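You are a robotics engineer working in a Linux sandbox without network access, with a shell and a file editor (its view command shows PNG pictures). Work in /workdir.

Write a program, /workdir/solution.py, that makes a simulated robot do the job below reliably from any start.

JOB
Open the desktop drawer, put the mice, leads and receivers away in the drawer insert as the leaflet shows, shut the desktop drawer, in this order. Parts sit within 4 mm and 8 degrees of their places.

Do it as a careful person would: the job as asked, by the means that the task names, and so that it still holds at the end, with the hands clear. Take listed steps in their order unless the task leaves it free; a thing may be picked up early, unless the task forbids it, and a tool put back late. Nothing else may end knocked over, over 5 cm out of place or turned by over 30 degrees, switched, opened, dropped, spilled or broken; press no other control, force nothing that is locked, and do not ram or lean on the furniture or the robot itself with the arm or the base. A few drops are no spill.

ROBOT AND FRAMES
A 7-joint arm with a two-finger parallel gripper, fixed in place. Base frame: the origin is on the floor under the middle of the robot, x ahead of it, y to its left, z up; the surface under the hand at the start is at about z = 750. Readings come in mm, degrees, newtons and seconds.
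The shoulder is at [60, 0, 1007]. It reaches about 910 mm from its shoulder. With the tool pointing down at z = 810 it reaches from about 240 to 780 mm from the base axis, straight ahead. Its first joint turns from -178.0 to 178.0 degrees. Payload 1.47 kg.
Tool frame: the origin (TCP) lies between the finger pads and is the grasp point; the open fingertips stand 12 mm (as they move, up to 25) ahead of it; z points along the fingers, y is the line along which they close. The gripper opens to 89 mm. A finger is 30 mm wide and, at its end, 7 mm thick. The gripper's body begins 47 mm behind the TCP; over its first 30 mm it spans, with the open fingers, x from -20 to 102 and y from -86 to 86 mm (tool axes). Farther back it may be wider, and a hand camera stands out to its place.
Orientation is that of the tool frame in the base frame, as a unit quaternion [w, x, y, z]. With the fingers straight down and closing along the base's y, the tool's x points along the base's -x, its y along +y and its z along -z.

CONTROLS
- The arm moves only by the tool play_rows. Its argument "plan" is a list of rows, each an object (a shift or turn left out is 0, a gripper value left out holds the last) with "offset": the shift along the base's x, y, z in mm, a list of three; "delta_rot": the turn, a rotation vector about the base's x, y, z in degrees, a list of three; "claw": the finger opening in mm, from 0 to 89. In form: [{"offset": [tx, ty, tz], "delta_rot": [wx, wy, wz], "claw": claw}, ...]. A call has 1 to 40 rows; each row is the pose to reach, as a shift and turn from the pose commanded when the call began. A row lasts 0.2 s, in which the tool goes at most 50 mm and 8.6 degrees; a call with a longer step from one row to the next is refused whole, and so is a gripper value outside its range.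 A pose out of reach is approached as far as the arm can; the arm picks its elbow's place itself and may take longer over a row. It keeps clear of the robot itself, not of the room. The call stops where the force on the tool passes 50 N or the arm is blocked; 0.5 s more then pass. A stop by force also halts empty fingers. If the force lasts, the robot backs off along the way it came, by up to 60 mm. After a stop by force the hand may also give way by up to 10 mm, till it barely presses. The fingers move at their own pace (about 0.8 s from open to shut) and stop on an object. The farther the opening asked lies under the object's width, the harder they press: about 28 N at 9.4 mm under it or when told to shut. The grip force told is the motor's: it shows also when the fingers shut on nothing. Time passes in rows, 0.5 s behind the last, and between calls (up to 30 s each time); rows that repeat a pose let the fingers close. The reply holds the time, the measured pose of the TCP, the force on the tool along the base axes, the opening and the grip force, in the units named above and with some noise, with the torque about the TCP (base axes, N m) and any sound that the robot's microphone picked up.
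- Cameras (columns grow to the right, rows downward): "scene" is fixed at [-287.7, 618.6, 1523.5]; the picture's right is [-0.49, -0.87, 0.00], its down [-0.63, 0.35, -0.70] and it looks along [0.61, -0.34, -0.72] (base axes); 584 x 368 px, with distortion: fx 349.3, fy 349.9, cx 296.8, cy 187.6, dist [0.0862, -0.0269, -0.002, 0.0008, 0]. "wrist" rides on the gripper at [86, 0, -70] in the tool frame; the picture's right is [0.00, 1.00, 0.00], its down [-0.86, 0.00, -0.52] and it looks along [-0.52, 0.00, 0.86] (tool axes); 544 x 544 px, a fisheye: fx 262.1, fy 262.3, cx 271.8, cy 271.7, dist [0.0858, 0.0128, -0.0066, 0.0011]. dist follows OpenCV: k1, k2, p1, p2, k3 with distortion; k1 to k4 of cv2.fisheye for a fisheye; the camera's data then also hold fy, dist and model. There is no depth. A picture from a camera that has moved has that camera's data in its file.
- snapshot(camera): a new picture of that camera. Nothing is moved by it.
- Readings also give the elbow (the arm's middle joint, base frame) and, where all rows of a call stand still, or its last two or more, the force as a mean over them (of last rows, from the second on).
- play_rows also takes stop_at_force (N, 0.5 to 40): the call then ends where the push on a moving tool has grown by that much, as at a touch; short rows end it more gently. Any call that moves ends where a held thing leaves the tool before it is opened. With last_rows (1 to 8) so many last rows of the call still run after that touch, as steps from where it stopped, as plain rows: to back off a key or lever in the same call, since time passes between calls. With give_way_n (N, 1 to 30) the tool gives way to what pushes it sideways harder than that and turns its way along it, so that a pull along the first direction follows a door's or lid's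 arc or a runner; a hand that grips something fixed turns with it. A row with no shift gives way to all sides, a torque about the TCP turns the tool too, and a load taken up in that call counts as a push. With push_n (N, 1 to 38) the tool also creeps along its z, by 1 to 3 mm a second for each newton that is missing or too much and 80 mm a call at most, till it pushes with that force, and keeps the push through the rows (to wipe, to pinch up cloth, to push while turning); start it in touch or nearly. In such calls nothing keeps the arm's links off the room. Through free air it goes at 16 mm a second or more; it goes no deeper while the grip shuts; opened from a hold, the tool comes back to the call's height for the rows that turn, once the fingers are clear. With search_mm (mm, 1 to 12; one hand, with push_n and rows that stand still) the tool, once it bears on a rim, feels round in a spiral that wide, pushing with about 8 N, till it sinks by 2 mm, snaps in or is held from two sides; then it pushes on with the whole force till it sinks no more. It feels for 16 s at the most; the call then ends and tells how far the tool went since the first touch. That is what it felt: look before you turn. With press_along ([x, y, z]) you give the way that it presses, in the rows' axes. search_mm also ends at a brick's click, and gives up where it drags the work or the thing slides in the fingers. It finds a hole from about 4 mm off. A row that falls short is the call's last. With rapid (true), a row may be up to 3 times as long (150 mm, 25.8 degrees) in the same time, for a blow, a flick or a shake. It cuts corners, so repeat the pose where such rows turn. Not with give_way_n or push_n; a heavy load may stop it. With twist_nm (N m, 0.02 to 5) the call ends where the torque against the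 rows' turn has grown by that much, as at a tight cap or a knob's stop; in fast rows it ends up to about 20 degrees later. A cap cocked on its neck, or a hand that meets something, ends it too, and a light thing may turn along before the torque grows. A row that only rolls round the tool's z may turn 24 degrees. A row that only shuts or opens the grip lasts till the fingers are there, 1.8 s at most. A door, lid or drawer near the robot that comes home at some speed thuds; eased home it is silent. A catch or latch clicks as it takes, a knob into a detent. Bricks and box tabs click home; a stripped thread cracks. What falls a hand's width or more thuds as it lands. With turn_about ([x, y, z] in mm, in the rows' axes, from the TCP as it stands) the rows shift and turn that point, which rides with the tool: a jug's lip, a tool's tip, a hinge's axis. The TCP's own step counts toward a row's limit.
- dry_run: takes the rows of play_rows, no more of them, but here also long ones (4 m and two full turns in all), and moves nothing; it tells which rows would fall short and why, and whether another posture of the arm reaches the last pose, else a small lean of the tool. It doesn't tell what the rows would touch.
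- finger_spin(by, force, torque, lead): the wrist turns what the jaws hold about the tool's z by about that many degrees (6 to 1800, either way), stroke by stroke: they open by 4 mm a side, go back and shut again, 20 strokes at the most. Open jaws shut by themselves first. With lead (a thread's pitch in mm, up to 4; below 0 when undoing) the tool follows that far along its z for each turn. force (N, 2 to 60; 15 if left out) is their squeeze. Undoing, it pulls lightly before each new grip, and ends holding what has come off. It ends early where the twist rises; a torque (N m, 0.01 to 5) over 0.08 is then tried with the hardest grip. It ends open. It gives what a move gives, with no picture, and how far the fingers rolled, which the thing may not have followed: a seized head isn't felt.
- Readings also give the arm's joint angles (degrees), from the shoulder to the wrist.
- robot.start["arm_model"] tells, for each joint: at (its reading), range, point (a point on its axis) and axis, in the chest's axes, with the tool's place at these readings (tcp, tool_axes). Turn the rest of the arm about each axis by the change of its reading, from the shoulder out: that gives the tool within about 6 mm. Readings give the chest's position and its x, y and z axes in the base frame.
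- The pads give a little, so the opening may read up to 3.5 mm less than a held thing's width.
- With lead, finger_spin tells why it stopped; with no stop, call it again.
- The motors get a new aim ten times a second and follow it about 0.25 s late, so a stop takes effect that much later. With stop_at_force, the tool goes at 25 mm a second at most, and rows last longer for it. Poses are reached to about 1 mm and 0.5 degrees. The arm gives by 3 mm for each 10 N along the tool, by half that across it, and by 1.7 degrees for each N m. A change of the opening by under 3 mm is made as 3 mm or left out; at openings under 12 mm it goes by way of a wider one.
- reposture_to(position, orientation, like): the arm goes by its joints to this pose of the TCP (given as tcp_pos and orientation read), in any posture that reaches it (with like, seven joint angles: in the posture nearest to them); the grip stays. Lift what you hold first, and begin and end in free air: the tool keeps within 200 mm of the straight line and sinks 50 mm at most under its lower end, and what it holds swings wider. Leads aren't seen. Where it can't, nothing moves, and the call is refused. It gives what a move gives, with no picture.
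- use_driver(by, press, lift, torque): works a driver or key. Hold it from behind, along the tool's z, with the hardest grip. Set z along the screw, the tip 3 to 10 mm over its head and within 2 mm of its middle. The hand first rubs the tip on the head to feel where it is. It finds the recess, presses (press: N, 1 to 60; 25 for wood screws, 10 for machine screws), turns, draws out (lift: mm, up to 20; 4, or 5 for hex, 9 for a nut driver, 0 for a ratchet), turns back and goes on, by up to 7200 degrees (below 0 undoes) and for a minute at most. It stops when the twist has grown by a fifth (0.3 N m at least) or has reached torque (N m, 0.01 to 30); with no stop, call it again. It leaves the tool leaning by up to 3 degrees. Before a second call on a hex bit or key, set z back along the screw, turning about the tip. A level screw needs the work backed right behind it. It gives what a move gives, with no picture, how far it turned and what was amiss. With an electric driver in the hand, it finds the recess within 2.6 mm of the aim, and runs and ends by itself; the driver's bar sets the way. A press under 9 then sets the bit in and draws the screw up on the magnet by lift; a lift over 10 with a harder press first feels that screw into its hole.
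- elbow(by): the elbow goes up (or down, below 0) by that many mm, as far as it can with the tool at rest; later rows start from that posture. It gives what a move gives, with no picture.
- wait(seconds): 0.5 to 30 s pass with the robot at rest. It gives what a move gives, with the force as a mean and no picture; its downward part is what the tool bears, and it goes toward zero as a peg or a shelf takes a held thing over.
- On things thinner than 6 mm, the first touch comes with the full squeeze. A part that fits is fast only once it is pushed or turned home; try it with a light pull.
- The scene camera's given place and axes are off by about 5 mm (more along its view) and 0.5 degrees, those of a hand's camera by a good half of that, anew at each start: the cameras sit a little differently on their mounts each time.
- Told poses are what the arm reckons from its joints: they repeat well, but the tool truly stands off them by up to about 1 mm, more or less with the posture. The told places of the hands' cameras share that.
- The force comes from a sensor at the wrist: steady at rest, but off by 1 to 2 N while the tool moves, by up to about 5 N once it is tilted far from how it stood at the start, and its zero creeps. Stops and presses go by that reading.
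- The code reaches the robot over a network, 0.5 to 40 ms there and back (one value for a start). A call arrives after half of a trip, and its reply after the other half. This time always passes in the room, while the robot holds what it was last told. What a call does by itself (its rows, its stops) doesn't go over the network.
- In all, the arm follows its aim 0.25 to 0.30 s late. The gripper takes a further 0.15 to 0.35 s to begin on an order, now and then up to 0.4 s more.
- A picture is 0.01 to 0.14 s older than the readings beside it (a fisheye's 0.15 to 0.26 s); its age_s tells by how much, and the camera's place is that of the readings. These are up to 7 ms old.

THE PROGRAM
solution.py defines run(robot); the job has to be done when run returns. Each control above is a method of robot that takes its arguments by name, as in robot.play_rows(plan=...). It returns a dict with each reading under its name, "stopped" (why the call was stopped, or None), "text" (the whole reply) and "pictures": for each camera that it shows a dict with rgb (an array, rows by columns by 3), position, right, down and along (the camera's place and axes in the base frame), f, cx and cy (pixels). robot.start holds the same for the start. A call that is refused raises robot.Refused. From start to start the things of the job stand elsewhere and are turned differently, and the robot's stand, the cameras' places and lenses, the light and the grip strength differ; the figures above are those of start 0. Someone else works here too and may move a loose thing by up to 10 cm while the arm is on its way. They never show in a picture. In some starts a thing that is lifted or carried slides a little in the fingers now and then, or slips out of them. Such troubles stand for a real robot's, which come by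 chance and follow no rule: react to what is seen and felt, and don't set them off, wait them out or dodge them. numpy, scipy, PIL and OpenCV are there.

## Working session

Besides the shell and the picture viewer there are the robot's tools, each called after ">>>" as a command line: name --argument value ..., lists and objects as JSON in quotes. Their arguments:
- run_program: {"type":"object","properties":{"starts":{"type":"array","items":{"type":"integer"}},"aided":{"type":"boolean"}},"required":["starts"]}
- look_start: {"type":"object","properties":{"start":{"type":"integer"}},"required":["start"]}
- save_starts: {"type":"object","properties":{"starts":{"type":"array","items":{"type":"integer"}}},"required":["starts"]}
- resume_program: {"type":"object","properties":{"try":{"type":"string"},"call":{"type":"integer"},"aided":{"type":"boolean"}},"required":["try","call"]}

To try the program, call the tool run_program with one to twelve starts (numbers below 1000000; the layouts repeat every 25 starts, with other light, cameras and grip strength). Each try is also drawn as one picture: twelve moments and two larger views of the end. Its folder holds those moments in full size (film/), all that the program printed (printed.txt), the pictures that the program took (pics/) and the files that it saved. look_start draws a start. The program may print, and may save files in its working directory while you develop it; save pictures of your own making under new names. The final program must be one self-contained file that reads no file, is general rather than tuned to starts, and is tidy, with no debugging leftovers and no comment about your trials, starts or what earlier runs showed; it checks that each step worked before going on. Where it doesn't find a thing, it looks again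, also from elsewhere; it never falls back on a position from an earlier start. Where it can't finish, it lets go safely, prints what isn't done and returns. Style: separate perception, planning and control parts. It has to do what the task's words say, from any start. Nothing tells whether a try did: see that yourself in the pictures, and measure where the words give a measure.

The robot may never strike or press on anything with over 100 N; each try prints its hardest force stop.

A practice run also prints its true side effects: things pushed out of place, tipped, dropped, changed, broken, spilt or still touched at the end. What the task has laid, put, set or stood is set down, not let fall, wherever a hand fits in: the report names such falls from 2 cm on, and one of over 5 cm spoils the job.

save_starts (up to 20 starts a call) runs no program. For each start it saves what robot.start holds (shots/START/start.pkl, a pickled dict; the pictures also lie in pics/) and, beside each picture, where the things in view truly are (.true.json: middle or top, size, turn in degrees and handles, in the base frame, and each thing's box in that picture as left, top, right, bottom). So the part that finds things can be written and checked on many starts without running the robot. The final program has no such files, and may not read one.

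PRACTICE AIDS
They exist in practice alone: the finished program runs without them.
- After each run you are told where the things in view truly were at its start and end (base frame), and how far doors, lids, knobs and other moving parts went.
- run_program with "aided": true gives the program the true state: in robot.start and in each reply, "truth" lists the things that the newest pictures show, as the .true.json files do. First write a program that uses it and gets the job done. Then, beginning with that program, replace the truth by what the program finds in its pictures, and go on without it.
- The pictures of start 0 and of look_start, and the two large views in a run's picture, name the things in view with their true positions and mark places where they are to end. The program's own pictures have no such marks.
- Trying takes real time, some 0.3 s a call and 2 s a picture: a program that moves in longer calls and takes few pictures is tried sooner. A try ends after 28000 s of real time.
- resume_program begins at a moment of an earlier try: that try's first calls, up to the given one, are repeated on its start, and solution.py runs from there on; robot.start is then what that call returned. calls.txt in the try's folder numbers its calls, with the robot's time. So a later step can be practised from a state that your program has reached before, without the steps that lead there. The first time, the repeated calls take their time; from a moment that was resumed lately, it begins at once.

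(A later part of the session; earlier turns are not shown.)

>>> run_program --starts '[9,22]' --aided true

```text
start 9: the program ran to its end; ended at 1401 s after 713 calls; force stops 0; side effects: none; picture: runs/019_start9/film.png
truly, at the start (base frame, mm): desktop drawer middle [80.0, 672.0, 780.0], slid to 0.0 (shut 0.0, open 165.0); white travel mouse middle [5.0, 453.0, 766.0], turned -175.0 degrees; white travel mouse middle [-267.0, 490.0, 766.0], turned 117.0 degrees; black travel mouse middle [268.0, 379.0, 766.0], turned -135.0 degrees; black travel mouse middle [462.0, 535.0, 766.0], turned 157.0 degrees; tied lead middle [170.0, 536.0, 758.0], turned -25.0 degrees; white receiver middle [-148.0, 327.0, 775.0], turned 17.0 degrees; tied lead middle [160.0, 384.0, 758.0], turned 34.0 degrees; white receiver middle [-106.0, 340.0, 775.0], turned 17.0 degrees
truly, at the end (base frame, mm): desktop drawer middle [80.0, 507.0, 780.0], slid to 165.0 (shut 0.0, open 165.0); white travel mouse middle [-45.0, 538.0, 784.0], turned 0.0 degrees; white travel mouse middle [38.0, 538.0, 784.0], turned 0.0 degrees; black travel mouse middle [121.0, 537.0, 784.0], turned 0.0 degrees; black travel mouse middle [206.0, 538.0, 784.0], turned 0.0 degrees; tied lead middle [278.0, 558.0, 779.0], turned 0.0 degrees; white receiver middle [-148.0, 327.0, 775.0], turned 17.0 degrees; tied lead middle [-118.0, 559.0, 779.0], turned 0.0 degrees; white receiver middle [-106.0, 340.0, 775.0], turned 17.0 degrees; drawer insert middle [80.0, 543.0, 769.0], turned 0.0 degrees; leaflet middle [80.0, 734.0, 971.0], turned 0.0 degrees; receiver stand middle [-127.0, 334.0, 760.0], turned 17.0 degrees
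truly, parts that move: desktop drawer slides from 0 (shut) to 165 (open) mm: 0 at the start, 0 to 165 on the way, 165 at the end
#20 Looking again, as the white mouse is no longer where it was.
#177 Looking again, as the hand has met something.
#221 Looking again, as the hand has met something.
#249 Looking again, as the hand has met something.
#279 Looking again, as the fingers have missed the lead.
#384 Looking again, as the arm fell short of where it should go.
#413 Looking again, as the arm fell short of where it should go.
#442 Looking again, as the arm fell short of where it should go.
#471 Looking again, as the arm fell short of where it should go.
#537 Looking again, as the arm fell short of where it should go.
#564 Looking again, as the arm fell short of where it should go.
#592 Looking again, as the arm fell short of where it should go.
#621 Looking again, as the arm fell short of where it should go.
#650 Looking again, as the arm fell short of where it should go.
#681 Looking again, as the arm fell short of where it should go.
#711 Giving up, as the arm fell short of where it should go.
#713 Not done: putting away a receiver, putting away a receiver, shutting the drawer.
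calls 713 pics 140 cpu 211 wall 1274

start 22: the program ran to its end; ended at 547 s after 292 calls; force stops 0; side effects: none; picture: runs/019_start22/film.png
truly, at the start (base frame, mm): desktop drawer middle [673.0, 20.0, 780.0], slid to 0.0 (shut 0.0, open 165.0); white travel mouse middle [312.0, 84.0, 766.0], turned -76.0 degrees; white travel mouse middle [639.0, 454.0, 766.0], turned -123.0 degrees; black travel mouse middle [510.0, -20.0, 766.0], turned 32.0 degrees; black travel mouse middle [347.0, -348.0, 766.0], turned -24.0 degrees; tied lead middle [500.0, 113.0, 758.0], turned 100.0 degrees; white receiver middle [383.0, 330.0, 775.0], turned -110.0 degrees; tied lead middle [334.0, -34.0, 758.0], turned 94.0 degrees; white receiver middle [367.0, 289.0, 775.0], turned -110.0 degrees; leaflet middle [736.0, 33.0, 971.0], turned -90.0 degrees; receiver stand middle [375.0, 310.0, 760.0], turned -110.0 degrees
truly, at the end (base frame, mm): desktop drawer middle [673.0, 20.0, 780.0], slid to -0.0 (shut 0.0, open 165.0); leaflet middle [736.0, 33.0, 971.0], turned -90.0 degrees; receiver stand middle [375.0, 309.0, 760.0], turned -110.0 degrees
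truly, parts that move: desktop drawer slides from 0 (shut) to 165 (open) mm: 0 at the start, 0 to 165 on the way, -0 at the end
#43 Looking again, as the thing slipped out of the fingers.
#103 Looking again, as the white mouse is no longer where it was.
#292 Everything is put away and the drawer is shut.
calls 292 pics 57 cpu 49 wall 520
```

```bash
cd /workdir; wc -l src/*.py; ls runs | tail -8
```

```text
  133 src/a_geometry.py
   65 src/b0_shapes.py
  298 src/b1_models.py
  132 src/c1_vision.py
  109 src/c2_cabinet.py
  238 src/c3_things.py
  345 src/d_planning.py
  153 src/e_control.py
  337 src/f_skills.py
  153 src/g_job.py
 1963 total
016_start19
016_start2
016_start7
016_start9
017_start9
018_start9
019_start22
019_start9
```

```bash
cd /workdir; cat src/a_geometry.py src/d_planning.py
```

```text
"""Open a desktop drawer, put mice, leads and receivers into its insert, and shut it.

The parts are geometry, models of the things, perception, planning, control and the job.
Units are mm, degrees and newtons. A pose is a 4x4 matrix, in the robot's base frame unless
its name says otherwise.
"""
import contextlib
import functools
import itertools
from dataclasses import dataclass, field, replace

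import cv2
import numpy as np
from scipy import ndimage
from scipy.spatial.transform import Rotation

# ======================================================================================
# Geometry
# ======================================================================================

IDENTITY = np.eye(4)


def shift(x=0.0, y=0.0, z=0.0):
    pose = np.eye(4)
    pose[:3, 3] = x, y, z
    return pose


def displacement(vector):
    """The pose for a shift (first three values) and a rotation vector (last three)."""
    pose = shift(*vector[:3])
    pose[:3, :3] = cv2.Rodrigues(np.radians(np.array(vector[3:], float)))[0]
    return pose


def turn(x=0.0, y=0.0, z=0.0):
    return displacement((0, 0, 0, x, y, z))


def raised(pose, height):
    return shift(z=height) @ pose


def inverse(pose):
    return np.linalg.inv(pose)


def apply(pose, points):
    return np.asarray(points, float) @ pose[:3, :3].T + pose[:3, 3]


def difference(start, goal):
    """Shift and rotation vector, along the base axes, that lead from start to goal."""
    rotation = Rotation.from_matrix(goal[:3, :3] @ start[:3, :3].T)
    return goal[:3, 3] - start[:3, 3], rotation.as_rotvec(degrees=True)


def nudged(pose, way, spin):
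    """The pose after a shift and a turn about its own origin, both along the base axes."""
    return shift(*pose[:3, 3] + way) @ turn(*spin) @ shift(*-pose[:3, 3]) @ pose


def gap(start, goal):
    """Distance and angle between two poses."""
    return tuple(float(np.linalg.norm(part)) for part in difference(start, goal))


def is_level(pose):
    return pose[2, 2] > 0.7


def bearing(vector):
    return float(np.degrees(np.arctan2(vector[1], vector[0])))


def wrap(angle):
    return (angle + 180) % 360 - 180


def unit(vectors):
    return vectors / np.maximum(np.linalg.norm(vectors, axis=-1, keepdims=True), 1e-9)


def grid(*axes):
    """All combinations of the axes' values, one point a row."""
    return np.stack(np.meshgrid(*axes, indexing="ij"), -1).reshape(-1, len(axes)).astype(float)


def resample(corners, step):
    """Points at even steps along a polyline, and its direction at each."""
    corners = np.asarray(corners, float)
    run = np.r_[0, np.cumsum(np.linalg.norm(np.diff(corners, axis=0), axis=1))]
    count = max(2, round(run[-1] / step))
    marks = (np.arange(count) + 0.5) * run[-1] / count
    before, points, after = (np.stack([np.interp(marks + d, run, c) for c in corners.T], 1)
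                             for d in (-step / 4, 0, step / 4))
    return points, unit(after - before)


class Box:
    """A cuboid, given by its x, y and z ranges in some frame."""

    def __init__(self, x, y, z, frame=IDENTITY):
        self.ranges = np.sort(np.array([x, y, z], float))
        self.frame = frame
        self.half = np.ptp(self.ranges, axis=1) / 2
        self.pose = frame @ shift(*self.ranges.mean(1))
        self.to_local = inverse(self.pose)

    def placed(self, pose):
        return Box(*self.ranges, pose @ self.frame)

    def grown(self, margin):
        return Box(*(self.ranges + (-margin, margin)), self.frame)

    def distance(self, points):
        """Distance of each point from the box, negative inside it."""
        beyond = np.abs(apply(self.to_local, points)) - self.half
        return np.linalg.norm(np.maximum(beyond, 0), axis=-1) + np.minimum(beyond.max(-1), 0)

    def hides(self, eye, points):
        """Whether the box lies between the eye and each point."""
        start = apply(self.to_local, eye)
        way = apply(self.to_local, points) - start + 1e-9
        low, high = (-self.half - start) / way, (self.half - start) / way
        enter, leave = np.minimum(low, high).max(-1), np.maximum(low, high).min(-1)
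        return (enter < leave) & (enter < 1) & (leave > 0)

    def surface(self, step=np.inf):
        """Points on the faces, no farther apart than step."""
        points = grid(*(np.linspace(-h, h, 2 + int(2 * h / step)) for h in self.half))
        return apply(self.pose, points[np.isclose(np.abs(points), self.half).any(1)])


# ======================================================================================
# Planning
# ======================================================================================

SHOULDER = np.array([60.0, 0.0, 1007.0])
WRIST_BEHIND_TCP, WRIST_OFFSET = 247.0, 76.0
MAX_STRETCH = 640.0       # from the shoulder to the wrist
MAX_WRIST_ROLL = 166.0    # of the last joint
MAST_BEARING = 102.0      # farther to the left, the mast on the robot's stand is in the forearm's way
MAST_SWING = 40.0         # of the upper arm, to get round the mast
FINGER_PLAY = 14.0        # by so much the fingers open wider than what they go for
LOOK_HEIGHT = 55.0        # from so far above its grip the hand looks at a thing
HOVER = 22.0              # so far over the insert a thing is held while its place is looked at
CARRY_HEIGHT = 45.0       # a load is lifted by so much, to pass over what lies on the desk
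RIGHTING_LEAN = 52.0      # of the hand that takes a fallen receiver to stand it up
HEADROOM = 100.0          # so far up the way has to be free from a grip


def pointing_down(azimuth, lean=0.0):
    """A tool orientation with the camera on the azimuth's side, raised by the lean."""
    return turn(z=azimuth) @ turn(x=180) @ turn(y=lean)


def wrist_of(tool):
    return tool[:3, 3] - WRIST_BEHIND_TCP * tool[:3, 2] - SHOULDER


def wrist_roll(tool):
    """The last joint's angle at this tool pose, with the elbow up."""
    return wrap(bearing(wrist_of(tool)) - bearing(tool[:3, 0]))


def stretch(tool):
    wrist = wrist_of(tool)
    outward = unit(wrist * (1, 1, 0))
    outward = unit(outward - tool[:3, 2] * (outward @ tool[:3, 2]))
    return float(np.linalg.norm(wrist - WRIST_OFFSET * outward))


def within_reach(tool):
    return 150 < stretch(tool) < MAX_STRETCH and abs(wrist_roll(tool)) < MAX_WRIST_ROLL


def past_mast(tool):
    """By how many degrees the wrist is farther to the left than it can be with the elbow up."""
    return max(bearing(wrist_of(tool)) - MAST_BEARING, 0)


def joints_for(tool, swing):
    """Rough joint angles for a tool pose, with the elbow up and the upper arm turned by swing."""
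    upper_arm, forearm = 297.7, 351.2
    wrist, length = wrist_of(tool), min(stretch(tool), MAX_STRETCH)
    lean = np.degrees(np.arctan2(tool[:3, 2] @ unit(wrist * (1, 1, 0)), -tool[2, 2]))
    rise = np.arcsin(np.clip((wrist[2] - WRIST_OFFSET * np.sin(np.radians(lean))) / length, -1, 1))
    spread = np.arccos((upper_arm ** 2 + length ** 2 - forearm ** 2) / (2 * upper_arm * length))
    bend = np.arccos((upper_arm ** 2 + forearm ** 2 - length ** 2) / (2 * upper_arm * forearm))
    shoulder, elbow = 79.8 - np.degrees(rise + spread), 202.9 - np.degrees(bend)
    return [bearing(wrist) - swing, shoulder, swing, elbow, 0, 180 - shoulder - elbow - lean, wrist_roll(tool)]


@functools.lru_cache(maxsize=None)
def hand_points(opening):
    """Points on the hand. The fingers' points come first; their count is given too."""
    fingers = np.vstack([box.surface(8) for box in finger_boxes(opening)])
    rest = np.vstack([box.surface(14) for box in (HAND_BODY, *HAND_FITTINGS)])
    return np.vstack([fingers, rest]), len(fingers)


def least_distance(points, boxes, enough=30.0):
    """The distance between the points and the nearest box, told exactly up to enough."""
    middle = points.mean(0)
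    radius = np.linalg.norm(points - middle, axis=1).max()
    near = [box for box in boxes if box.distance(middle) < radius + enough]
    return min([enough] + [float(box.distance(points).min()) for box in near])


class Room:
    """What the hand has to keep clear of: obstacles, and floors that it may come close to."""

    def __init__(self, world):
        *walls, insert = world.cabinet.boxes()
        self.cabinet = world.cabinet
        self.obstacles = walls + [thing.box for thing in world.things()]
        self.floors = [insert, Box((-2000, 2000), (-2000, 2000), (0, DESK_HEIGHT))]

    def clearance(self, tool, opening, load=None):
        """The room left round the hand and round its load, a box in the tool frame."""
        points, fingers = hand_points(round(opening))
        points = apply(tool, points)
        parts = [points[:fingers]] + ([apply(tool, load.surface(10))] if load else [])
        lowest = np.vstack(parts)
        lowest = lowest[lowest[:, 2] < lowest[:, 2].min() + 15]
        return min(least_distance(points[fingers:], self.obstacles + self.floors) - 3,
                   least_distance(lowest, self.floors) + 7,
                   *(least_distance(part, self.obstacles) for part in parts))

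    def way_out(self, tool, opening, load=None):
        """Poses that lead from a grip to where the way up is free, and the room left on the way."""
        forward = shift(*self.cabinet.pose[:3, 1] * -35)
        for way in ([tool], [tool, raised(tool, 5), forward @ raised(tool, 5)]):
            poses = way + [raised(way[-1], height) for height in np.linspace(20, HEADROOM, 5)]
            if not (within_reach(tool) and within_reach(poses[-1])):
                return None, 0.0
            room = np.inf
            for pose in poses:
                room = min(room, self.clearance(pose, opening, None if pose is tool else load))
                if room < 2:
                    break
            else:
                return way, room
            if pose is tool:
                break
        return None, 0.0

    def route(self, start, goal, roll_now, opening, load=None):
        """Legs that lead up from start, across as low as is safe, and down to goal."""
        roll = roll_now + wrap(wrist_roll(start) - roll_now)
        swing = wrap(bearing(wrist_of(goal)) - bearing(wrist_of(start))) - (wrist_roll(goal) - roll)
        low, high = sorted((start[2, 3], goal[2, 3]))
        for level in np.arange(min(low + HEADROOM - LOOK_HEIGHT, high), high + 300, 15):
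            first, last = (raised(pose, max(level - pose[2, 3], 0)) for pose in (start, goal))
            across = Leg(first, last, swing)
            if self.is_free(across, 12, opening, load):
                return [Leg(start, first), across, Leg(last, goal)]
        return None

    def is_free(self, leg, margin, opening, load=None):
        count = 2 + int(max(np.linalg.norm(leg.way) / 15, leg.angle / 8))
        return all(self.clearance(leg.at(share), opening, load) > margin
                   for share in np.linspace(0, 1, count))

    def hides(self, tool, point):
        """Whether the drawer's front stands between the hand's camera and the point."""
        return bool(self.cabinet.front_box().grown(4).hides(apply(tool, CAMERA), np.array([point]))[0])


class Leg:
    """A straight move on which the tool swings about the vertical by a given angle."""

    def __init__(self, start, goal, swing=None):
        if swing is None:
            swing = wrap(bearing(goal[:3, 0]) - bearing(start[:3, 0]))
        self.start, self.swing = start, swing
        self.way = goal[:3, 3] - start[:3, 3]
        self.tilt = difference(start, turn(z=-swing) @ goal)[1]
        self.angle = abs(swing) + np.linalg.norm(self.tilt)

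    def at(self, share):
        pose = turn(z=share * self.swing) @ turn(*share * self.tilt) @ self.start
        pose[:3, 3] = self.start[:3, 3] + share * self.way
        return pose

    def rows(self, step):
        """Poses at most step mm and 8 degrees apart, setting off and arriving gently."""
        rows = max(np.linalg.norm(self.way) / step, self.angle / 8)
        if rows < 0.005:
            return []
        paces = np.r_[1 / 3, 2 / 3, np.ones(max(int(np.ceil(rows)) - 2, 0)), 2 / 3, 1 / 3]
        return [self.at(share) for share in np.cumsum(paces) / paces.sum()]


@dataclass(eq=False)
class Grip:
    hold: np.ndarray      # the tool in the thing's frame, once the fingers are shut
    approach: np.ndarray  # the same before; the fingers may come aslant and right the thing
    width: float
    cost: float

    @property
    def opening(self):
        return min(self.width + FINGER_PLAY, FULL_OPENING)

    def load(self, kind):
        return kind.box(inverse(self.hold))


def grip_at(kind, span, azimuth, lean, aside=0, slant=0):
    """A grip with the fingertips' middle so far aside, towards the camera, of the thing's middle."""
    height = kind.grip_height + FINGER_HALF_WIDTH * abs(np.sin(np.radians(lean)))
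    tips = turn(z=azimuth) @ shift(aside, 0, height)
    tool = pointing_down(0, lean) @ shift(z=-fingertip_reach(span))
    cost = abs(lean) / 6 + abs(aside) / 5 + abs(slant) / 2 + 10 * (span != kind.size[0])
    return Grip(tips @ tool, tips @ turn(x=slant) @ tool, span, cost)


@functools.lru_cache(maxsize=None)
def grips_for(kind, righting):
    """The ways to take a thing from above, plainest first, or the way to stand it up."""
    width, length, _ = kind.size
    if righting:
        return [grip_at(kind, width, -90, RIGHTING_LEAN, aside=5)]
    sides = [(width, 90), (width, -90)] + [(length, 0), (length, 180)] * (kind is LEAD)
    asides, slants = ([0], [0]) if kind in (RECEIVER, *FALLEN) else ((0, 11, -11), (0, 9, -9))
    choices = itertools.product(sides, (0, 10, -10, 18, -18, 28), asides, slants)
    return sorted((grip_at(kind, *side, *rest) for side, *rest in choices), key=lambda grip: grip.cost)


@dataclass(eq=False)
class Transfer:
    thing: Thing
    grip: Grip
    goal: np.ndarray
    cost: float
    place: Place = None  # if the goal is in the insert


def plan_transfer(world, thing, goal=None, place=None):
    """The best way to take the thing and, if a goal is given, to put it there; or None."""
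    room = Room(world.without(thing))

    def penalty(tool, grip):
        way, spare = room.way_out(tool, grip.opening, grip.load(thing.kind))
        if way is None:
            return np.inf
        return max(12 - spare, 0) / 2 + max(abs(wrist_roll(tool)) - 140, 0) / 10 + past_mast(tool) / 5

    best, least = None, np.inf
    for grip in grips_for(thing.kind, goal is not None and not is_level(goal)):
        if grip.cost >= least:
            break
        if not within_reach(thing.pose @ grip.approach):
            continue
        if place and room.hides(raised(goal @ grip.hold, place.depth + HOVER), goal[:3, 3]):
            continue
        cost = grip.cost if goal is None else grip.cost + penalty(goal @ grip.hold, grip)
        if cost < least:
            cost += penalty(thing.pose @ grip.approach, grip)
            if cost < least:
                best, least = Transfer(thing, grip, goal, cost, place), cost
    return best


def cheapest(transfers):
    return min(filter(None, transfers), key=lambda transfer: transfer.cost, default=None)


def plan_stowing(world, thing):
    """The best way to put the thing into an empty place, or first to stand it up; or None."""
    def goal(place):
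        pose = world.pose_of(place)
        about_face = thing.kind is RECEIVER and pose[:3, 0] @ thing.pose[:3, 0] < 0
        return pose @ END_FOR_END if about_face else pose

    if thing.kind in FALLEN:
        standing = thing.pose @ shift(z=HEAD_MIDDLE) @ turn(x=90)
        possible = thing.on_desk and can_be_stowed(world, thing, standing)
        return plan_transfer(world, thing, standing) if possible else None
    return cheapest(plan_transfer(world, thing, goal(place), place)
                    for place in world.empty_places(thing.kind))


def can_be_stowed(world, thing, pose):
    """Whether, with the drawer open, the thing or its riders can go from this pose to the insert."""
    parts = world.moved(thing, pose)
    earlier = STOWING_ORDER[:STOWING_ORDER.index(thing.kind)] if thing.kind in (*MICE, LEAD) else ()
    rest = [other for other in world.without(thing).loose if other.kind not in earlier]
    then = replace(world, loose=rest + parts).with_drawer_open()
    return all(plan_stowing(then, part) for part in parts if part.kind is not STAND)


def plan_parking(world, thing):
    """A way to put the thing elsewhere on the desk, from where it can be stowed; or None."""
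    if plan_transfer(world, thing):
        for spot in itertools.islice(parking_spots(world, thing), 30):
            transfer = plan_transfer(world, thing, spot)
            if transfer and can_be_stowed(world, thing, spot):
                return transfer
    return None


def plan_making_room(world, things):
    """A way to park one of the things or, if none can be, one of their neighbours."""
    def nearness(other):
        return min(gap(other.pose, thing.pose)[0] for thing in things)

    candidates = sorted((other for other in world.movable() if nearness(other) < 160), key=nearness)
    return next(filter(None, (plan_parking(world, thing) for thing in candidates)), None)


def blocks_drawer(cabinet, thing):
    return least_distance(thing.box.surface(10), drawer_sweep(cabinet)) < 6


def in_the_way(world):
    """The things that the drawer would push, or that couldn't be stowed once it is open."""
    things = [thing for thing in world.movable() if thing.on_desk]
    return ([thing for thing in things if blocks_drawer(world.cabinet, thing)]
            or [thing for thing in things if not can_be_stowed(world, thing, thing.pose)])


def handle_grip(cabinet):
    """The tool pose for the drawer's handle, leaning away from the front panel."""
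    side = 0 if abs(wrist_roll(cabinet.pose @ shift(*HANDLE) @ pointing_down(0))) < 90 else 180
    return cabinet.drawer @ shift(*HANDLE) @ turn(x=20) @ pointing_down(side) @ shift(z=-12)


def drawer_sweep(cabinet):
    """The room that the drawer, its handle and the hand on it take up on their way out."""
    reach = DRAWER_TRAVEL - HANDLE[1]
    return [Box((-HALF_FRONT, HALF_FRONT), (-DRAWER_TRAVEL, 20), (0, CABINET_TOP), cabinet.pose),
            Box((-53, 53), (-reach - 6, 0), (46, 62), cabinet.pose),
            Box((-16, 16), (-reach - 45, 0), (33, 100), cabinet.pose)]


def parking_spots(world, thing):
    """Free poses on the desk, out of the drawer's way, the handiest first."""
    cabinet = world.cabinet
    here = inverse(cabinet.pose) @ thing.pose
    yaws = [90, -90] if thing.kind in FALLEN else [0, 90, -90]
    if thing.kind is STAND:
        yaws = [bearing(here[:3, 0])]
    (left, right), (front, _) = DESK_STRIP
    spots = grid(np.arange(left + 60, right - 59, 20), np.arange(front + 35, 0, 15), yaws)
    radii = np.linalg.norm((apply(cabinet.pose, spots * (1, 1, 0)) - SHOULDER)[:, :2], axis=1)
    costs = (np.linalg.norm(spots[:, :2] - here[:2, 3], axis=1) + 1.5 * np.abs(spots[:, 2])
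             + 3 * np.maximum(np.abs(radii - 480) - 150, 0))
    outline = thing.kind.box().surface(15)
    taken = [other.box.grown(24) for other in world.without(thing).loose]
    taken += [box.grown(14) for box in drawer_sweep(cabinet)]
    taken.append(Box((-HALF_FRONT - 50, HALF_FRONT + 50), (-DRAWER_TRAVEL, 260), (0, 100), cabinet.pose))
    offered = [here] if thing.on_desk else []
    for x, y, yaw in spots[np.argsort(costs)]:
        local = shift(x, y) @ turn(z=yaw)
        if any(np.all(np.less(gap(local, other), (26, 20))) for other in offered):
            continue
        points = apply(cabinet.pose @ local, outline)
        if past_mast(cabinet.pose @ local):
            continue
        if (apply(local, outline)[:, 1].min() > front + 12 and least_distance(points, taken) > 0
                and world.is_bare(points[thing.box.distance(points) > 25])):
            offered.append(local)
            yield cabinet.pose @ local


def vantage(cabinet, x, y, height, lean):
    """A pose from which the camera looks down on the desk, with the cabinet at the picture's top."""
    pose = cabinet.pose @ shift(x, y, height) @ pointing_down(90, lean)
    while past_mast(pose):
        pose = shift(*SHOULDER) @ turn(z=-2) @ shift(*-SHOULDER) @ pose
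    inward = shift(*unit((SHOULDER - pose[:3, 3]) * (1, 1, 0)) * 10)
    while stretch(pose) > MAX_STRETCH - 20:
        pose = inward @ pose
    return pose
```

```bash
cd /workdir; cat src/e_control.py src/f_skills.py
```

```text
# ======================================================================================
# Control
# ======================================================================================

ROWS_PER_CALL = 40
SQUEEZE = 12.0  # the fingers are asked to shut by so much more than a thing is wide


class Trouble(Exception):
    """A step didn't work out. It may, after another look."""


class Slipped(Trouble):
    """The held thing has left the fingers."""


class Refused(Trouble):
    """The robot has refused a call."""


class FellShort(Trouble):
    """The arm hasn't reached the end of a move."""


class Arm:
    """Moves the arm and the fingers, and keeps the latest reading."""

    def __init__(self, robot):
        self.robot = robot
        self.note(robot.start)
        self.aim = self.pose  # the pose last commanded, from which the next rows count

    def note(self, reading):
        w, x, y, z = reading["orientation"]
        self.pose = shift(*reading["tcp_pos"])
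        self.pose[:3, :3] = Rotation.from_quat([x, y, z, w]).as_matrix()
        self.opening = reading["gripper_width"]
        self.elbow_swing, self.roll = reading["joint angles"][2], reading["joint angles"][6]
        self.stopped = reading["stopped"]
        self.holds_something = reading["grasp_force"] > 5 and self.opening > 3

    def call(self, control, aim=None, **arguments):
        try:
            self.note(getattr(self.robot, control)(**arguments))
        except self.robot.Refused as refusal:
            raise Refused(f"{control} was refused: {refusal}") from refusal
        way, spin = difference(self.pose if aim is None or self.stopped else aim, self.pose)
        on_course = np.linalg.norm(way) < 2.5 and np.linalg.norm(spin) < 1.5
        self.aim = nudged(self.pose, -0.8 * way, -0.8 * spin) if on_course else self.pose
        if self.stopped and "left the tool" in self.stopped:
            raise Slipped("the thing slipped out of the fingers")

    def play(self, poses, **options):
        """Go through the poses, until a call is stopped."""
        for first in range(0, len(poses), ROWS_PER_CALL):
            batch = poses[first:first + ROWS_PER_CALL]
            moves = [difference(self.aim, pose) for pose in batch]
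            self.call("play_rows", batch[-1], **options,
                      plan=[{"offset": way.tolist(), "delta_rot": spin.tolist()} for way, spin in moves])
            if self.stopped:
                return

    def travel(self, legs, step=40):
        """Follow the legs through free air, with a pause at each corner."""
        poses = []
        for leg in legs:
            rows = leg.rows(step)
            poses += rows + rows[-1:]
        if not poses:
            return
        self.play(poses)
        if self.stopped:
            raise Trouble(f"the arm was stopped on its way: {self.stopped}")
        self.check_arrival(legs[-1].at(1))

    def move(self, *poses, step=25):
        self.travel([Leg(start, goal) for start, goal in zip((self.aim, *poses), poses)], step)

    def feel(self, goal, force, step):
        """Go straight for the goal, step mm a row, till the hand meets something. True if it does."""
        leg = Leg(self.aim, goal)
        rows = max(int(np.ceil(np.linalg.norm(leg.way) / step)), 1)
        self.play([leg.at((row + 1) / rows) for row in range(rows)], stop_at_force=force)
        if not self.stopped:
            self.check_arrival(goal)
        return bool(self.stopped)

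    def check_arrival(self, goal):
        distance, angle = gap(self.pose, goal)
        if distance > 4 or angle > 2.5:
            raise FellShort("the arm fell short of where it should go")

    def creep(self, *poses):
        """Go slowly through the poses, where there is little room."""
        for pose in poses:
            if self.feel(pose, 8, 5):
                raise Trouble("the hand has met something")

    def open_to(self, opening):
        if abs(opening - self.opening) > 2:
            self.call("play_rows", self.aim, plan=[{"claw": float(opening)}] * 3)

    def shut_on(self, width):
        """Shut the fingers. True if they have stopped on something about this wide."""
        self.call("play_rows", self.aim, plan=[{"claw": float(max(width - SQUEEZE, 0))}] * 3)
        return self.holds(width)

    def holds(self, width):
        return -4.5 < self.opening - width < 3

    def keep_elbow_up(self):
        if abs(self.elbow_swing) > 25:
            with contextlib.suppress(Refused):
                self.call("elbow", self.aim, by=200)

    def reposture(self, pose, swing=0):
        """Go to the pose by the joints, in the wanted posture or else in any."""
        x, y, z, w = Rotation.from_matrix(pose[:3, :3]).as_quat().tolist()
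        goal = dict(position=pose[:3, 3].tolist(), orientation=[w, x, y, z])
        try:
            self.call("reposture_to", like=[float(angle) for angle in joints_for(pose, swing)], **goal)
        except Refused:
            self.call("reposture_to", **goal)


class Cameras:
    """Takes pictures and makes views of them."""

    def __init__(self, robot, arm):
        self.robot, self.arm = robot, arm
        self.mount = inverse(arm.pose) @ told_camera_pose(robot.start["pictures"]["wrist"])

    def picture(self, camera):
        return sharpened(self.robot.snapshot(camera=camera)["pictures"][camera])

    def scene(self):
        picture = self.picture("scene")
        return View(picture, told_camera_pose(picture))

    def wrist(self):
        hand = [box.grown(1).placed(self.arm.pose)
                for box in (*finger_boxes(self.arm.opening), HAND_BODY)]
        return View(self.picture("wrist"), self.arm.pose @ self.mount, hand)

    def calibrate(self, views):
        """Find how the hand's camera sits, from its views with open fingers; gives them corrected."""
        mount = find_camera_mount([view.picture for view in views], self.mount)
        if mount is None:
            return views
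        change, self.mount = inverse(self.mount) @ mount, mount
        return [View(view.picture, view.pose @ change, view.blinds) for view in views]


# ======================================================================================
# Skills: looking round, handling things and working the drawer
# ======================================================================================

# Vantages, in the cabinet's frame: x, y, height, lean.
FRONT_VANTAGE = (0, -190, 300, 35)
DESK_VANTAGES = [[(-320, -170, 290, 14), (0, -190, 290, 14), (320, -170, 290, 14)],
                 [(400, -110, 220, 20), (150, -230, 220, 22),
                  (-150, -230, 220, 22), (-400, -110, 220, 20)]]
TURNING_PLACE = (-60, -170, 240, 0)
DRAWER_VANTAGES = [(-120, -130, 190, 24), (120, -130, 190, 24)]
# Where a thing that doesn't go in is tried next: along the tool's x and y, in units of its play.
PROBES = [(0, 0), (1, 0), (-1, 0), (0, 1), (0, -1), (2, 0), (-2, 0),
          (1, 1), (-1, -1), (1, -1), (-1, 1), (3, 0), (-3, 0)]


class Driver:
    """Takes the hand from one pose to another, round what is in the room."""

    def __init__(self, arm):
        self.arm = arm

    def go(self, world, goal, load=None):
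        arm, swing = self.arm, MAST_SWING * bool(past_mast(goal))
        if abs(arm.elbow_swing) > 90 or swing and arm.elbow_swing < swing / 2:
            self.change_posture(world, swing, load)
        elif not (swing or past_mast(arm.aim)):
            arm.keep_elbow_up()
        try:
            self.follow_route(world, goal, load)
        except FellShort:
            self.change_posture(world, swing, load)
            self.follow_route(world, goal, load)

    def change_posture(self, world, swing, load):
        """Give the arm a fresh posture, high in front of the cabinet, where it has room for that."""
        pose = vantage(world.cabinet, *TURNING_PLACE)
        self.follow_route(world, pose, load)
        self.arm.reposture(pose, swing)

    def follow_route(self, world, goal, load):
        arm, room = self.arm, Room(world)
        legs = room.route(arm.aim, goal, arm.roll, arm.opening, load)
        if legs is None:
            raise Trouble("there is no free way")
        arm.travel(legs[:2])
        if room.is_free(legs[2], 7, arm.opening, load):
            arm.move(goal, step=40)
        else:
            arm.creep(goal)


class Lookout:
    """Takes the hand's camera to where it can see, and keeps what is known up to date."""

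    def __init__(self, arm, cameras):
        self.arm, self.cameras, self.driver = arm, cameras, Driver(arm)

    def views_from(self, world, vantages):
        poses = [vantage(world.cabinet, *numbers) for numbers in vantages]
        if gap(self.arm.pose, poses[-1])[0] < gap(self.arm.pose, poses[0])[0]:
            poses.reverse()
        views = []
        for pose in poses:
            self.driver.go(world, pose)
            self.arm.open_to(FULL_OPENING)
            views.append(self.cameras.wrist())
        return views

    def leaflet_guesses(self):
        """Where the leaflet may stand: as the fixed camera shows it, then as the hand's does."""
        yield guess_leaflet(self.cameras.scene())
        for heading in (0, 45, 90, -45, -90):
            self.arm.reposture(turn(z=heading) @ shift(400, 0, DESK_HEIGHT + 400) @ pointing_down(0, 60))
            yield guess_leaflet(self.cameras.wrist())

    def find_cabinet(self):
        """Find the cabinet, read its leaflet and look over the desk. Gives the world."""
        for leaflet, match in self.leaflet_guesses():
            if match < 0.6:
                continue
            world = World(Cabinet(leaflet @ inverse(LEAFLET_FOOT), leaflet), [])
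            self.arm.reposture(vantage(world.cabinet, *FRONT_VANTAGE))
            views = self.views_from(world, [FRONT_VANTAGE]) + self.views_from(world, DESK_VANTAGES[0])
            views = self.cameras.calibrate(views)
            leaflet = fit_leaflet(leaflet, views[:1])
            if leaflet is None:
                continue
            pose = fit_cabinet(leaflet @ inverse(LEAFLET_FOOT), views)
            mice = read_leaflet(leaflet, views[0])
            if pose is not None and mice:
                world = World(Cabinet(pose, leaflet), places_for(mice))
                self.survey(world, views)
                return world
        raise Trouble("the cabinet and its leaflet are not to be seen")

    def survey(self, world, views=()):
        """Find all things anew, from further vantages too while any are missing."""
        insert_maps = self.check_drawer(world) if world.cabinet.is_open else []
        in_drawer = self.astray_in_drawer(world, insert_maps)
        boxes, maps = world.cabinet.boxes(), []
        for vantages in DESK_VANTAGES:
            maps += [SurfaceMap(view, world.cabinet.pose, DESK_STRIP, "desk", boxes)
                     for view in views or self.views_from(world, vantages)]
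            world.maps, views = maps, []
            world.learn(in_drawer + find_things(maps, boxes))
            for stand in world.all_loose(STAND):
                world.learn(world.loose + receivers_in(stand, maps))
            for surfaces, blinds in ((maps, boxes), (insert_maps, world.cabinet.blinds())):
                if RECEIVER in world.missing():
                    world.learn(world.loose + find_strays(surfaces, world.things(), blinds))
            if not world.missing():
                return

    def check_drawer(self, world):
        """See which places are filled. Gives maps of the insert."""
        views = self.views_from(world, DRAWER_VANTAGES)
        self.locate_insert(world, views, 4)
        for place in world.places:
            place.filled = self.is_seated(world, place, views)
        ranges = [(-size / 2, size / 2) for size in INSERT_SIZE]
        return [SurfaceMap(view, world.cabinet.insert, ranges, "insert", world.cabinet.blinds())
                for view in views]

    @staticmethod
    def astray_in_drawer(world, maps):
        """The mice and leads that are in the drawer, but don't sit in their places."""
        seated, astray = replace(world, loose=[]).things(), []
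        for thing in find_things(maps, world.cabinet.blinds()):
            if thing.kind is STAND or any(overlap(thing, other) for other in seated):
                continue
            for place in world.places:
                pocket = world.pose_of(place)
                if place.kind.size == thing.kind.size and gap(raised(pocket, place.depth), thing.pose)[0] < 6:
                    thing.pose = raised(thing.pose, -place.depth)
            astray.append(thing)
        return astray

    @staticmethod
    def locate_insert(world, views, error, blinds=()):
        blinds = [world.cabinet.front_box(), *blinds] + [thing.box.grown(3) for thing in world.things()]
        fit = fit_insert(world.cabinet.insert, views, error, blinds)
        if fit.support > 0.5:
            world.cabinet = world.cabinet.with_insert_at(fit.pose)

    @staticmethod
    def is_seated(world, place, views):
        kind, pose = place.kind, world.pose_of(place)
        fit = fit_thing(kind, pose, views, 3, "insert", [world.cabinet.front_box()])
        distance, angle = gap(fit.pose, pose)
        return fit.support > 0.5 and distance < 3.3 and angle < 6 and has_marks(kind, fit.pose, views)

    def look_at(self, world, thing):
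        """Measure the thing and its neighbours from nearby."""
        view = self.cameras.wrist()
        near = [other for other in world.movable() if gap(other.pose, thing.pose)[0] < 150]
        for other in [other for other in near if other is not thing] + [thing]:
            fit = self.measure(world, other, view, 5 if other in near else 1.5)
            if fit.support > 0.4 and fit.seen > 0.3:
                world.correct(other, fit.pose)
            elif other is thing:
                raise Trouble(f"the {thing.kind.name} is no longer where it was")

    def check_unmoved(self, world, thing):
        """Make sure that the thing is between the open fingers, as far as it shows."""
        fit = self.measure(world, thing, self.cameras.wrist(), 2)
        distance, angle = gap(fit.pose, thing.pose)
        if fit.seen > 0.6 and (fit.support < 0.25 or distance > 5 or 8 < angle < 172):
            raise Trouble(f"the {thing.kind.name} has moved")

    @staticmethod
    def measure(world, thing, view, error):
        blinds = world.cabinet.boxes()[:-1] + [other.box for other in world.without(thing).things()]
        return fit_thing(thing.kind, thing.pose, [view], error, "desk" if thing.on_desk else "insert", blinds)


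class Handler:
    """Takes things, carries them and sets them down, and moves the drawer."""

    def __init__(self, arm, lookout):
        self.arm, self.lookout, self.driver = arm, lookout, Driver(arm)

    def carry_out(self, world, transfer):
        """Do the transfer. False if a close look shows that it has to be planned anew."""
        thing, place = transfer.thing, transfer.place
        transfer = self.reach_for(world, transfer)
        if transfer is None:
            return False
        hold = self.take(world, transfer)
        rest = world.without(thing)
        try:
            if place:
                self.put_into(rest, transfer, hold)
            else:
                self.put_on_desk(rest, transfer)
        except Trouble:
            if self.arm.holds_something and thing.on_desk:
                self.put_on_desk(rest, replace(transfer, goal=thing.pose))
            raise
        world.cabinet, world.loose = rest.cabinet, rest.loose + world.moved(thing, transfer.goal)
        if place:
            if not self.lookout.is_seated(rest, place, [self.lookout.cameras.wrist()]):
                raise Trouble(f"the {thing.kind.name} doesn't sit in its place")
            world.loose, place.filled = rest.loose, True
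        return True

    @staticmethod
    def way_in(world, tool, transfer):
        """The poses that lead down to a grip, from where the way up is free; or None."""
        way, _ = Room(world).way_out(tool, transfer.grip.opening, transfer.grip.load(transfer.thing.kind))
        return way and way[::-1]

    def reach_for(self, world, transfer):
        """Bring the hand over the thing and look at it. Gives the transfer, amended if need be."""
        thing, looked = transfer.thing, False
        for _ in range(5):
            way = self.way_in(world.without(thing), thing.pose @ transfer.grip.approach, transfer)
            if way is None:
                transfer = plan_transfer(world, thing, transfer.goal, transfer.place)
                if transfer is None:
                    break
                continue
            hover = raised(way[0], LOOK_HEIGHT)
            self.arm.open_to(transfer.grip.opening)
            if looked and max(gap(self.arm.pose, hover)) < 12:
                self.arm.move(hover)
                return transfer
            self.driver.go(world, hover)
            self.lookout.look_at(world, thing)
            looked = True
        return None

    def take(self, world, transfer):
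        """Grip the thing and lift it. Gives the tool's pose in its frame."""
        arm, thing, grip = self.arm, transfer.thing, transfer.grip
        way = self.way_in(world.without(thing), thing.pose @ grip.approach, transfer)
        arm.creep(*way)
        if thing.kind in (*MICE, LEAD, STAND):
            self.lookout.check_unmoved(world, thing)
        off_x, _, off_z = apply(inverse(way[-1]), arm.pose[:3, 3])
        if not arm.shut_on(grip.width):
            raise Trouble(f"the fingers have missed the {thing.kind.name}")
        arm.creep(*way[-2::-1], raised(way[0], 15))
        arm.move(raised(way[0], CARRY_HEIGHT))
        return grip.hold @ shift(off_x, 0, off_z)

    def put_on_desk(self, world, transfer):
        arm, grip, kind = self.arm, transfer.grip, transfer.thing.kind
        tool = transfer.goal @ grip.hold
        way = self.way_in(world, tool, transfer) or [tool]
        self.driver.go(world, raised(way[0], CARRY_HEIGHT), grip.load(kind))
        arm.creep(*(way[:-1] or [raised(tool, 12)]))
        arm.feel(raised(tool, -4), 3, 1.5)
        self.let_go(grip.opening, way[-2::-1])

    def put_into(self, world, transfer, hold):
        arm, place, kind = self.arm, transfer.place, transfer.thing.kind
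        on_place = inverse(world.pose_of(place)) @ transfer.goal
        self.driver.go(world, raised(transfer.goal @ hold, place.depth + HOVER), transfer.grip.load(kind))
        for _ in range(3):
            view = self.lookout.cameras.wrist()
            hold = fit_held(kind, arm.pose, hold, view)
            self.lookout.locate_insert(world, [view], 1.5, [kind.box(arm.pose @ inverse(hold)).grown(1)])
            tool = world.pose_of(place) @ on_place @ hold
            if Room(world).clearance(tool, transfer.grip.width + 10) < 0:
                break
            if self.feel_in(tool, place):
                self.let_go(transfer.grip.width + 10)
                return
            arm.move(raised(arm.aim, HOVER), raised(tool, place.depth + HOVER))
        raise Trouble(f"the {kind.name} doesn't go into its place")

    def feel_in(self, tool, place):
        """Lower the held thing into its place, a little aside each time that it meets the rim."""
        kind, tried, start = place.kind, [], place.depth + 7
        for x, y in PROBES[:kind.probes]:
            aim = shift(*(tool[:3, 0] * x + tool[:3, 1] * y) * (1, 1, 0) * kind.play) @ tool
            left = self.lower(aim, start)
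            if left < kind.sunk:
                return True
            tried.append((left, aim))
            start = max(left, place.depth) + 3
        left, aim = min(tried, key=lambda entry: entry[0])
        return left < place.depth - 2.5 and self.lower(aim, start) < place.depth - 2.5

    def lower(self, aim, start):
        """Feel down to the aim from this height over it. Gives the height at which the hand stops."""
        arm = self.arm
        arm.move(raised(arm.aim, max(aim[2, 3] + start - arm.aim[2, 3], 0)), raised(aim, start))
        arm.feel(raised(aim, -3), 3, 1.5)
        return arm.pose[2, 3] - aim[2, 3]

    def let_go(self, opening, way=()):
        if not self.arm.holds_something:
            raise Slipped("the fingers are empty")
        self.arm.open_to(min(opening, FULL_OPENING))
        self.arm.creep(*way)
        self.arm.move(raised(self.arm.aim, LOOK_HEIGHT))

    def free_hand(self, world):
        """Set down what the fingers hold, and lift them clear."""
        arm = self.arm
        with contextlib.suppress(Trouble):
            if arm.holds_something:
                arm.feel(raised(arm.pose, DESK_HEIGHT - arm.pose[2, 3]), 4, 4)
        with contextlib.suppress(Trouble):
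            arm.open_to(min(arm.opening + 10, FULL_OPENING))
            if world and arm.pose[2, 3] < DESK_HEIGHT + CABINET_TOP + 40:
                way, _ = Room(World(world.cabinet, [])).way_out(arm.aim, arm.opening)
                way = way or [arm.aim]
                arm.creep(*way[1:], raised(way[-1], LOOK_HEIGHT))

    def move_drawer(self, world, opened):
        """Pull or push the drawer by its handle; at either end, gently up to its stop."""
        arm, start = self.arm, world.cabinet.opened
        tool = handle_grip(world.cabinet)
        arm.open_to(HANDLE_THICKNESS + 20)
        self.driver.go(world, tool @ shift(z=-60))
        arm.creep(tool)
        if not arm.shut_on(HANDLE_THICKNESS):
            raise Trouble("the fingers have missed the handle")
        taken, outward = arm.pose, -world.cabinet.pose[:3, 1]
        to_stop, way = opened in (0, DRAWER_TRAVEL), opened - start
        slack = np.copysign(10, way) * to_stop
        try:
            stopped = (arm.feel(shift(*outward * (way - slack)) @ taken, 9, 5)
                       or to_stop and arm.feel(shift(*outward * (way + slack)) @ taken, 9, 1.5))
        finally:
            moved = (arm.pose[:3, 3] - taken[:3, 3]) @ outward
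            world.cabinet = replace(world.cabinet, opened=start + moved)
        arm.open_to(HANDLE_THICKNESS + 20)
        arm.move(arm.aim @ shift(z=-60))
        if stopped != to_stop or abs(moved - way) > 6:
            raise Trouble("the drawer hasn't gone to where it should")
        world.cabinet = replace(world.cabinet, opened=opened)
```

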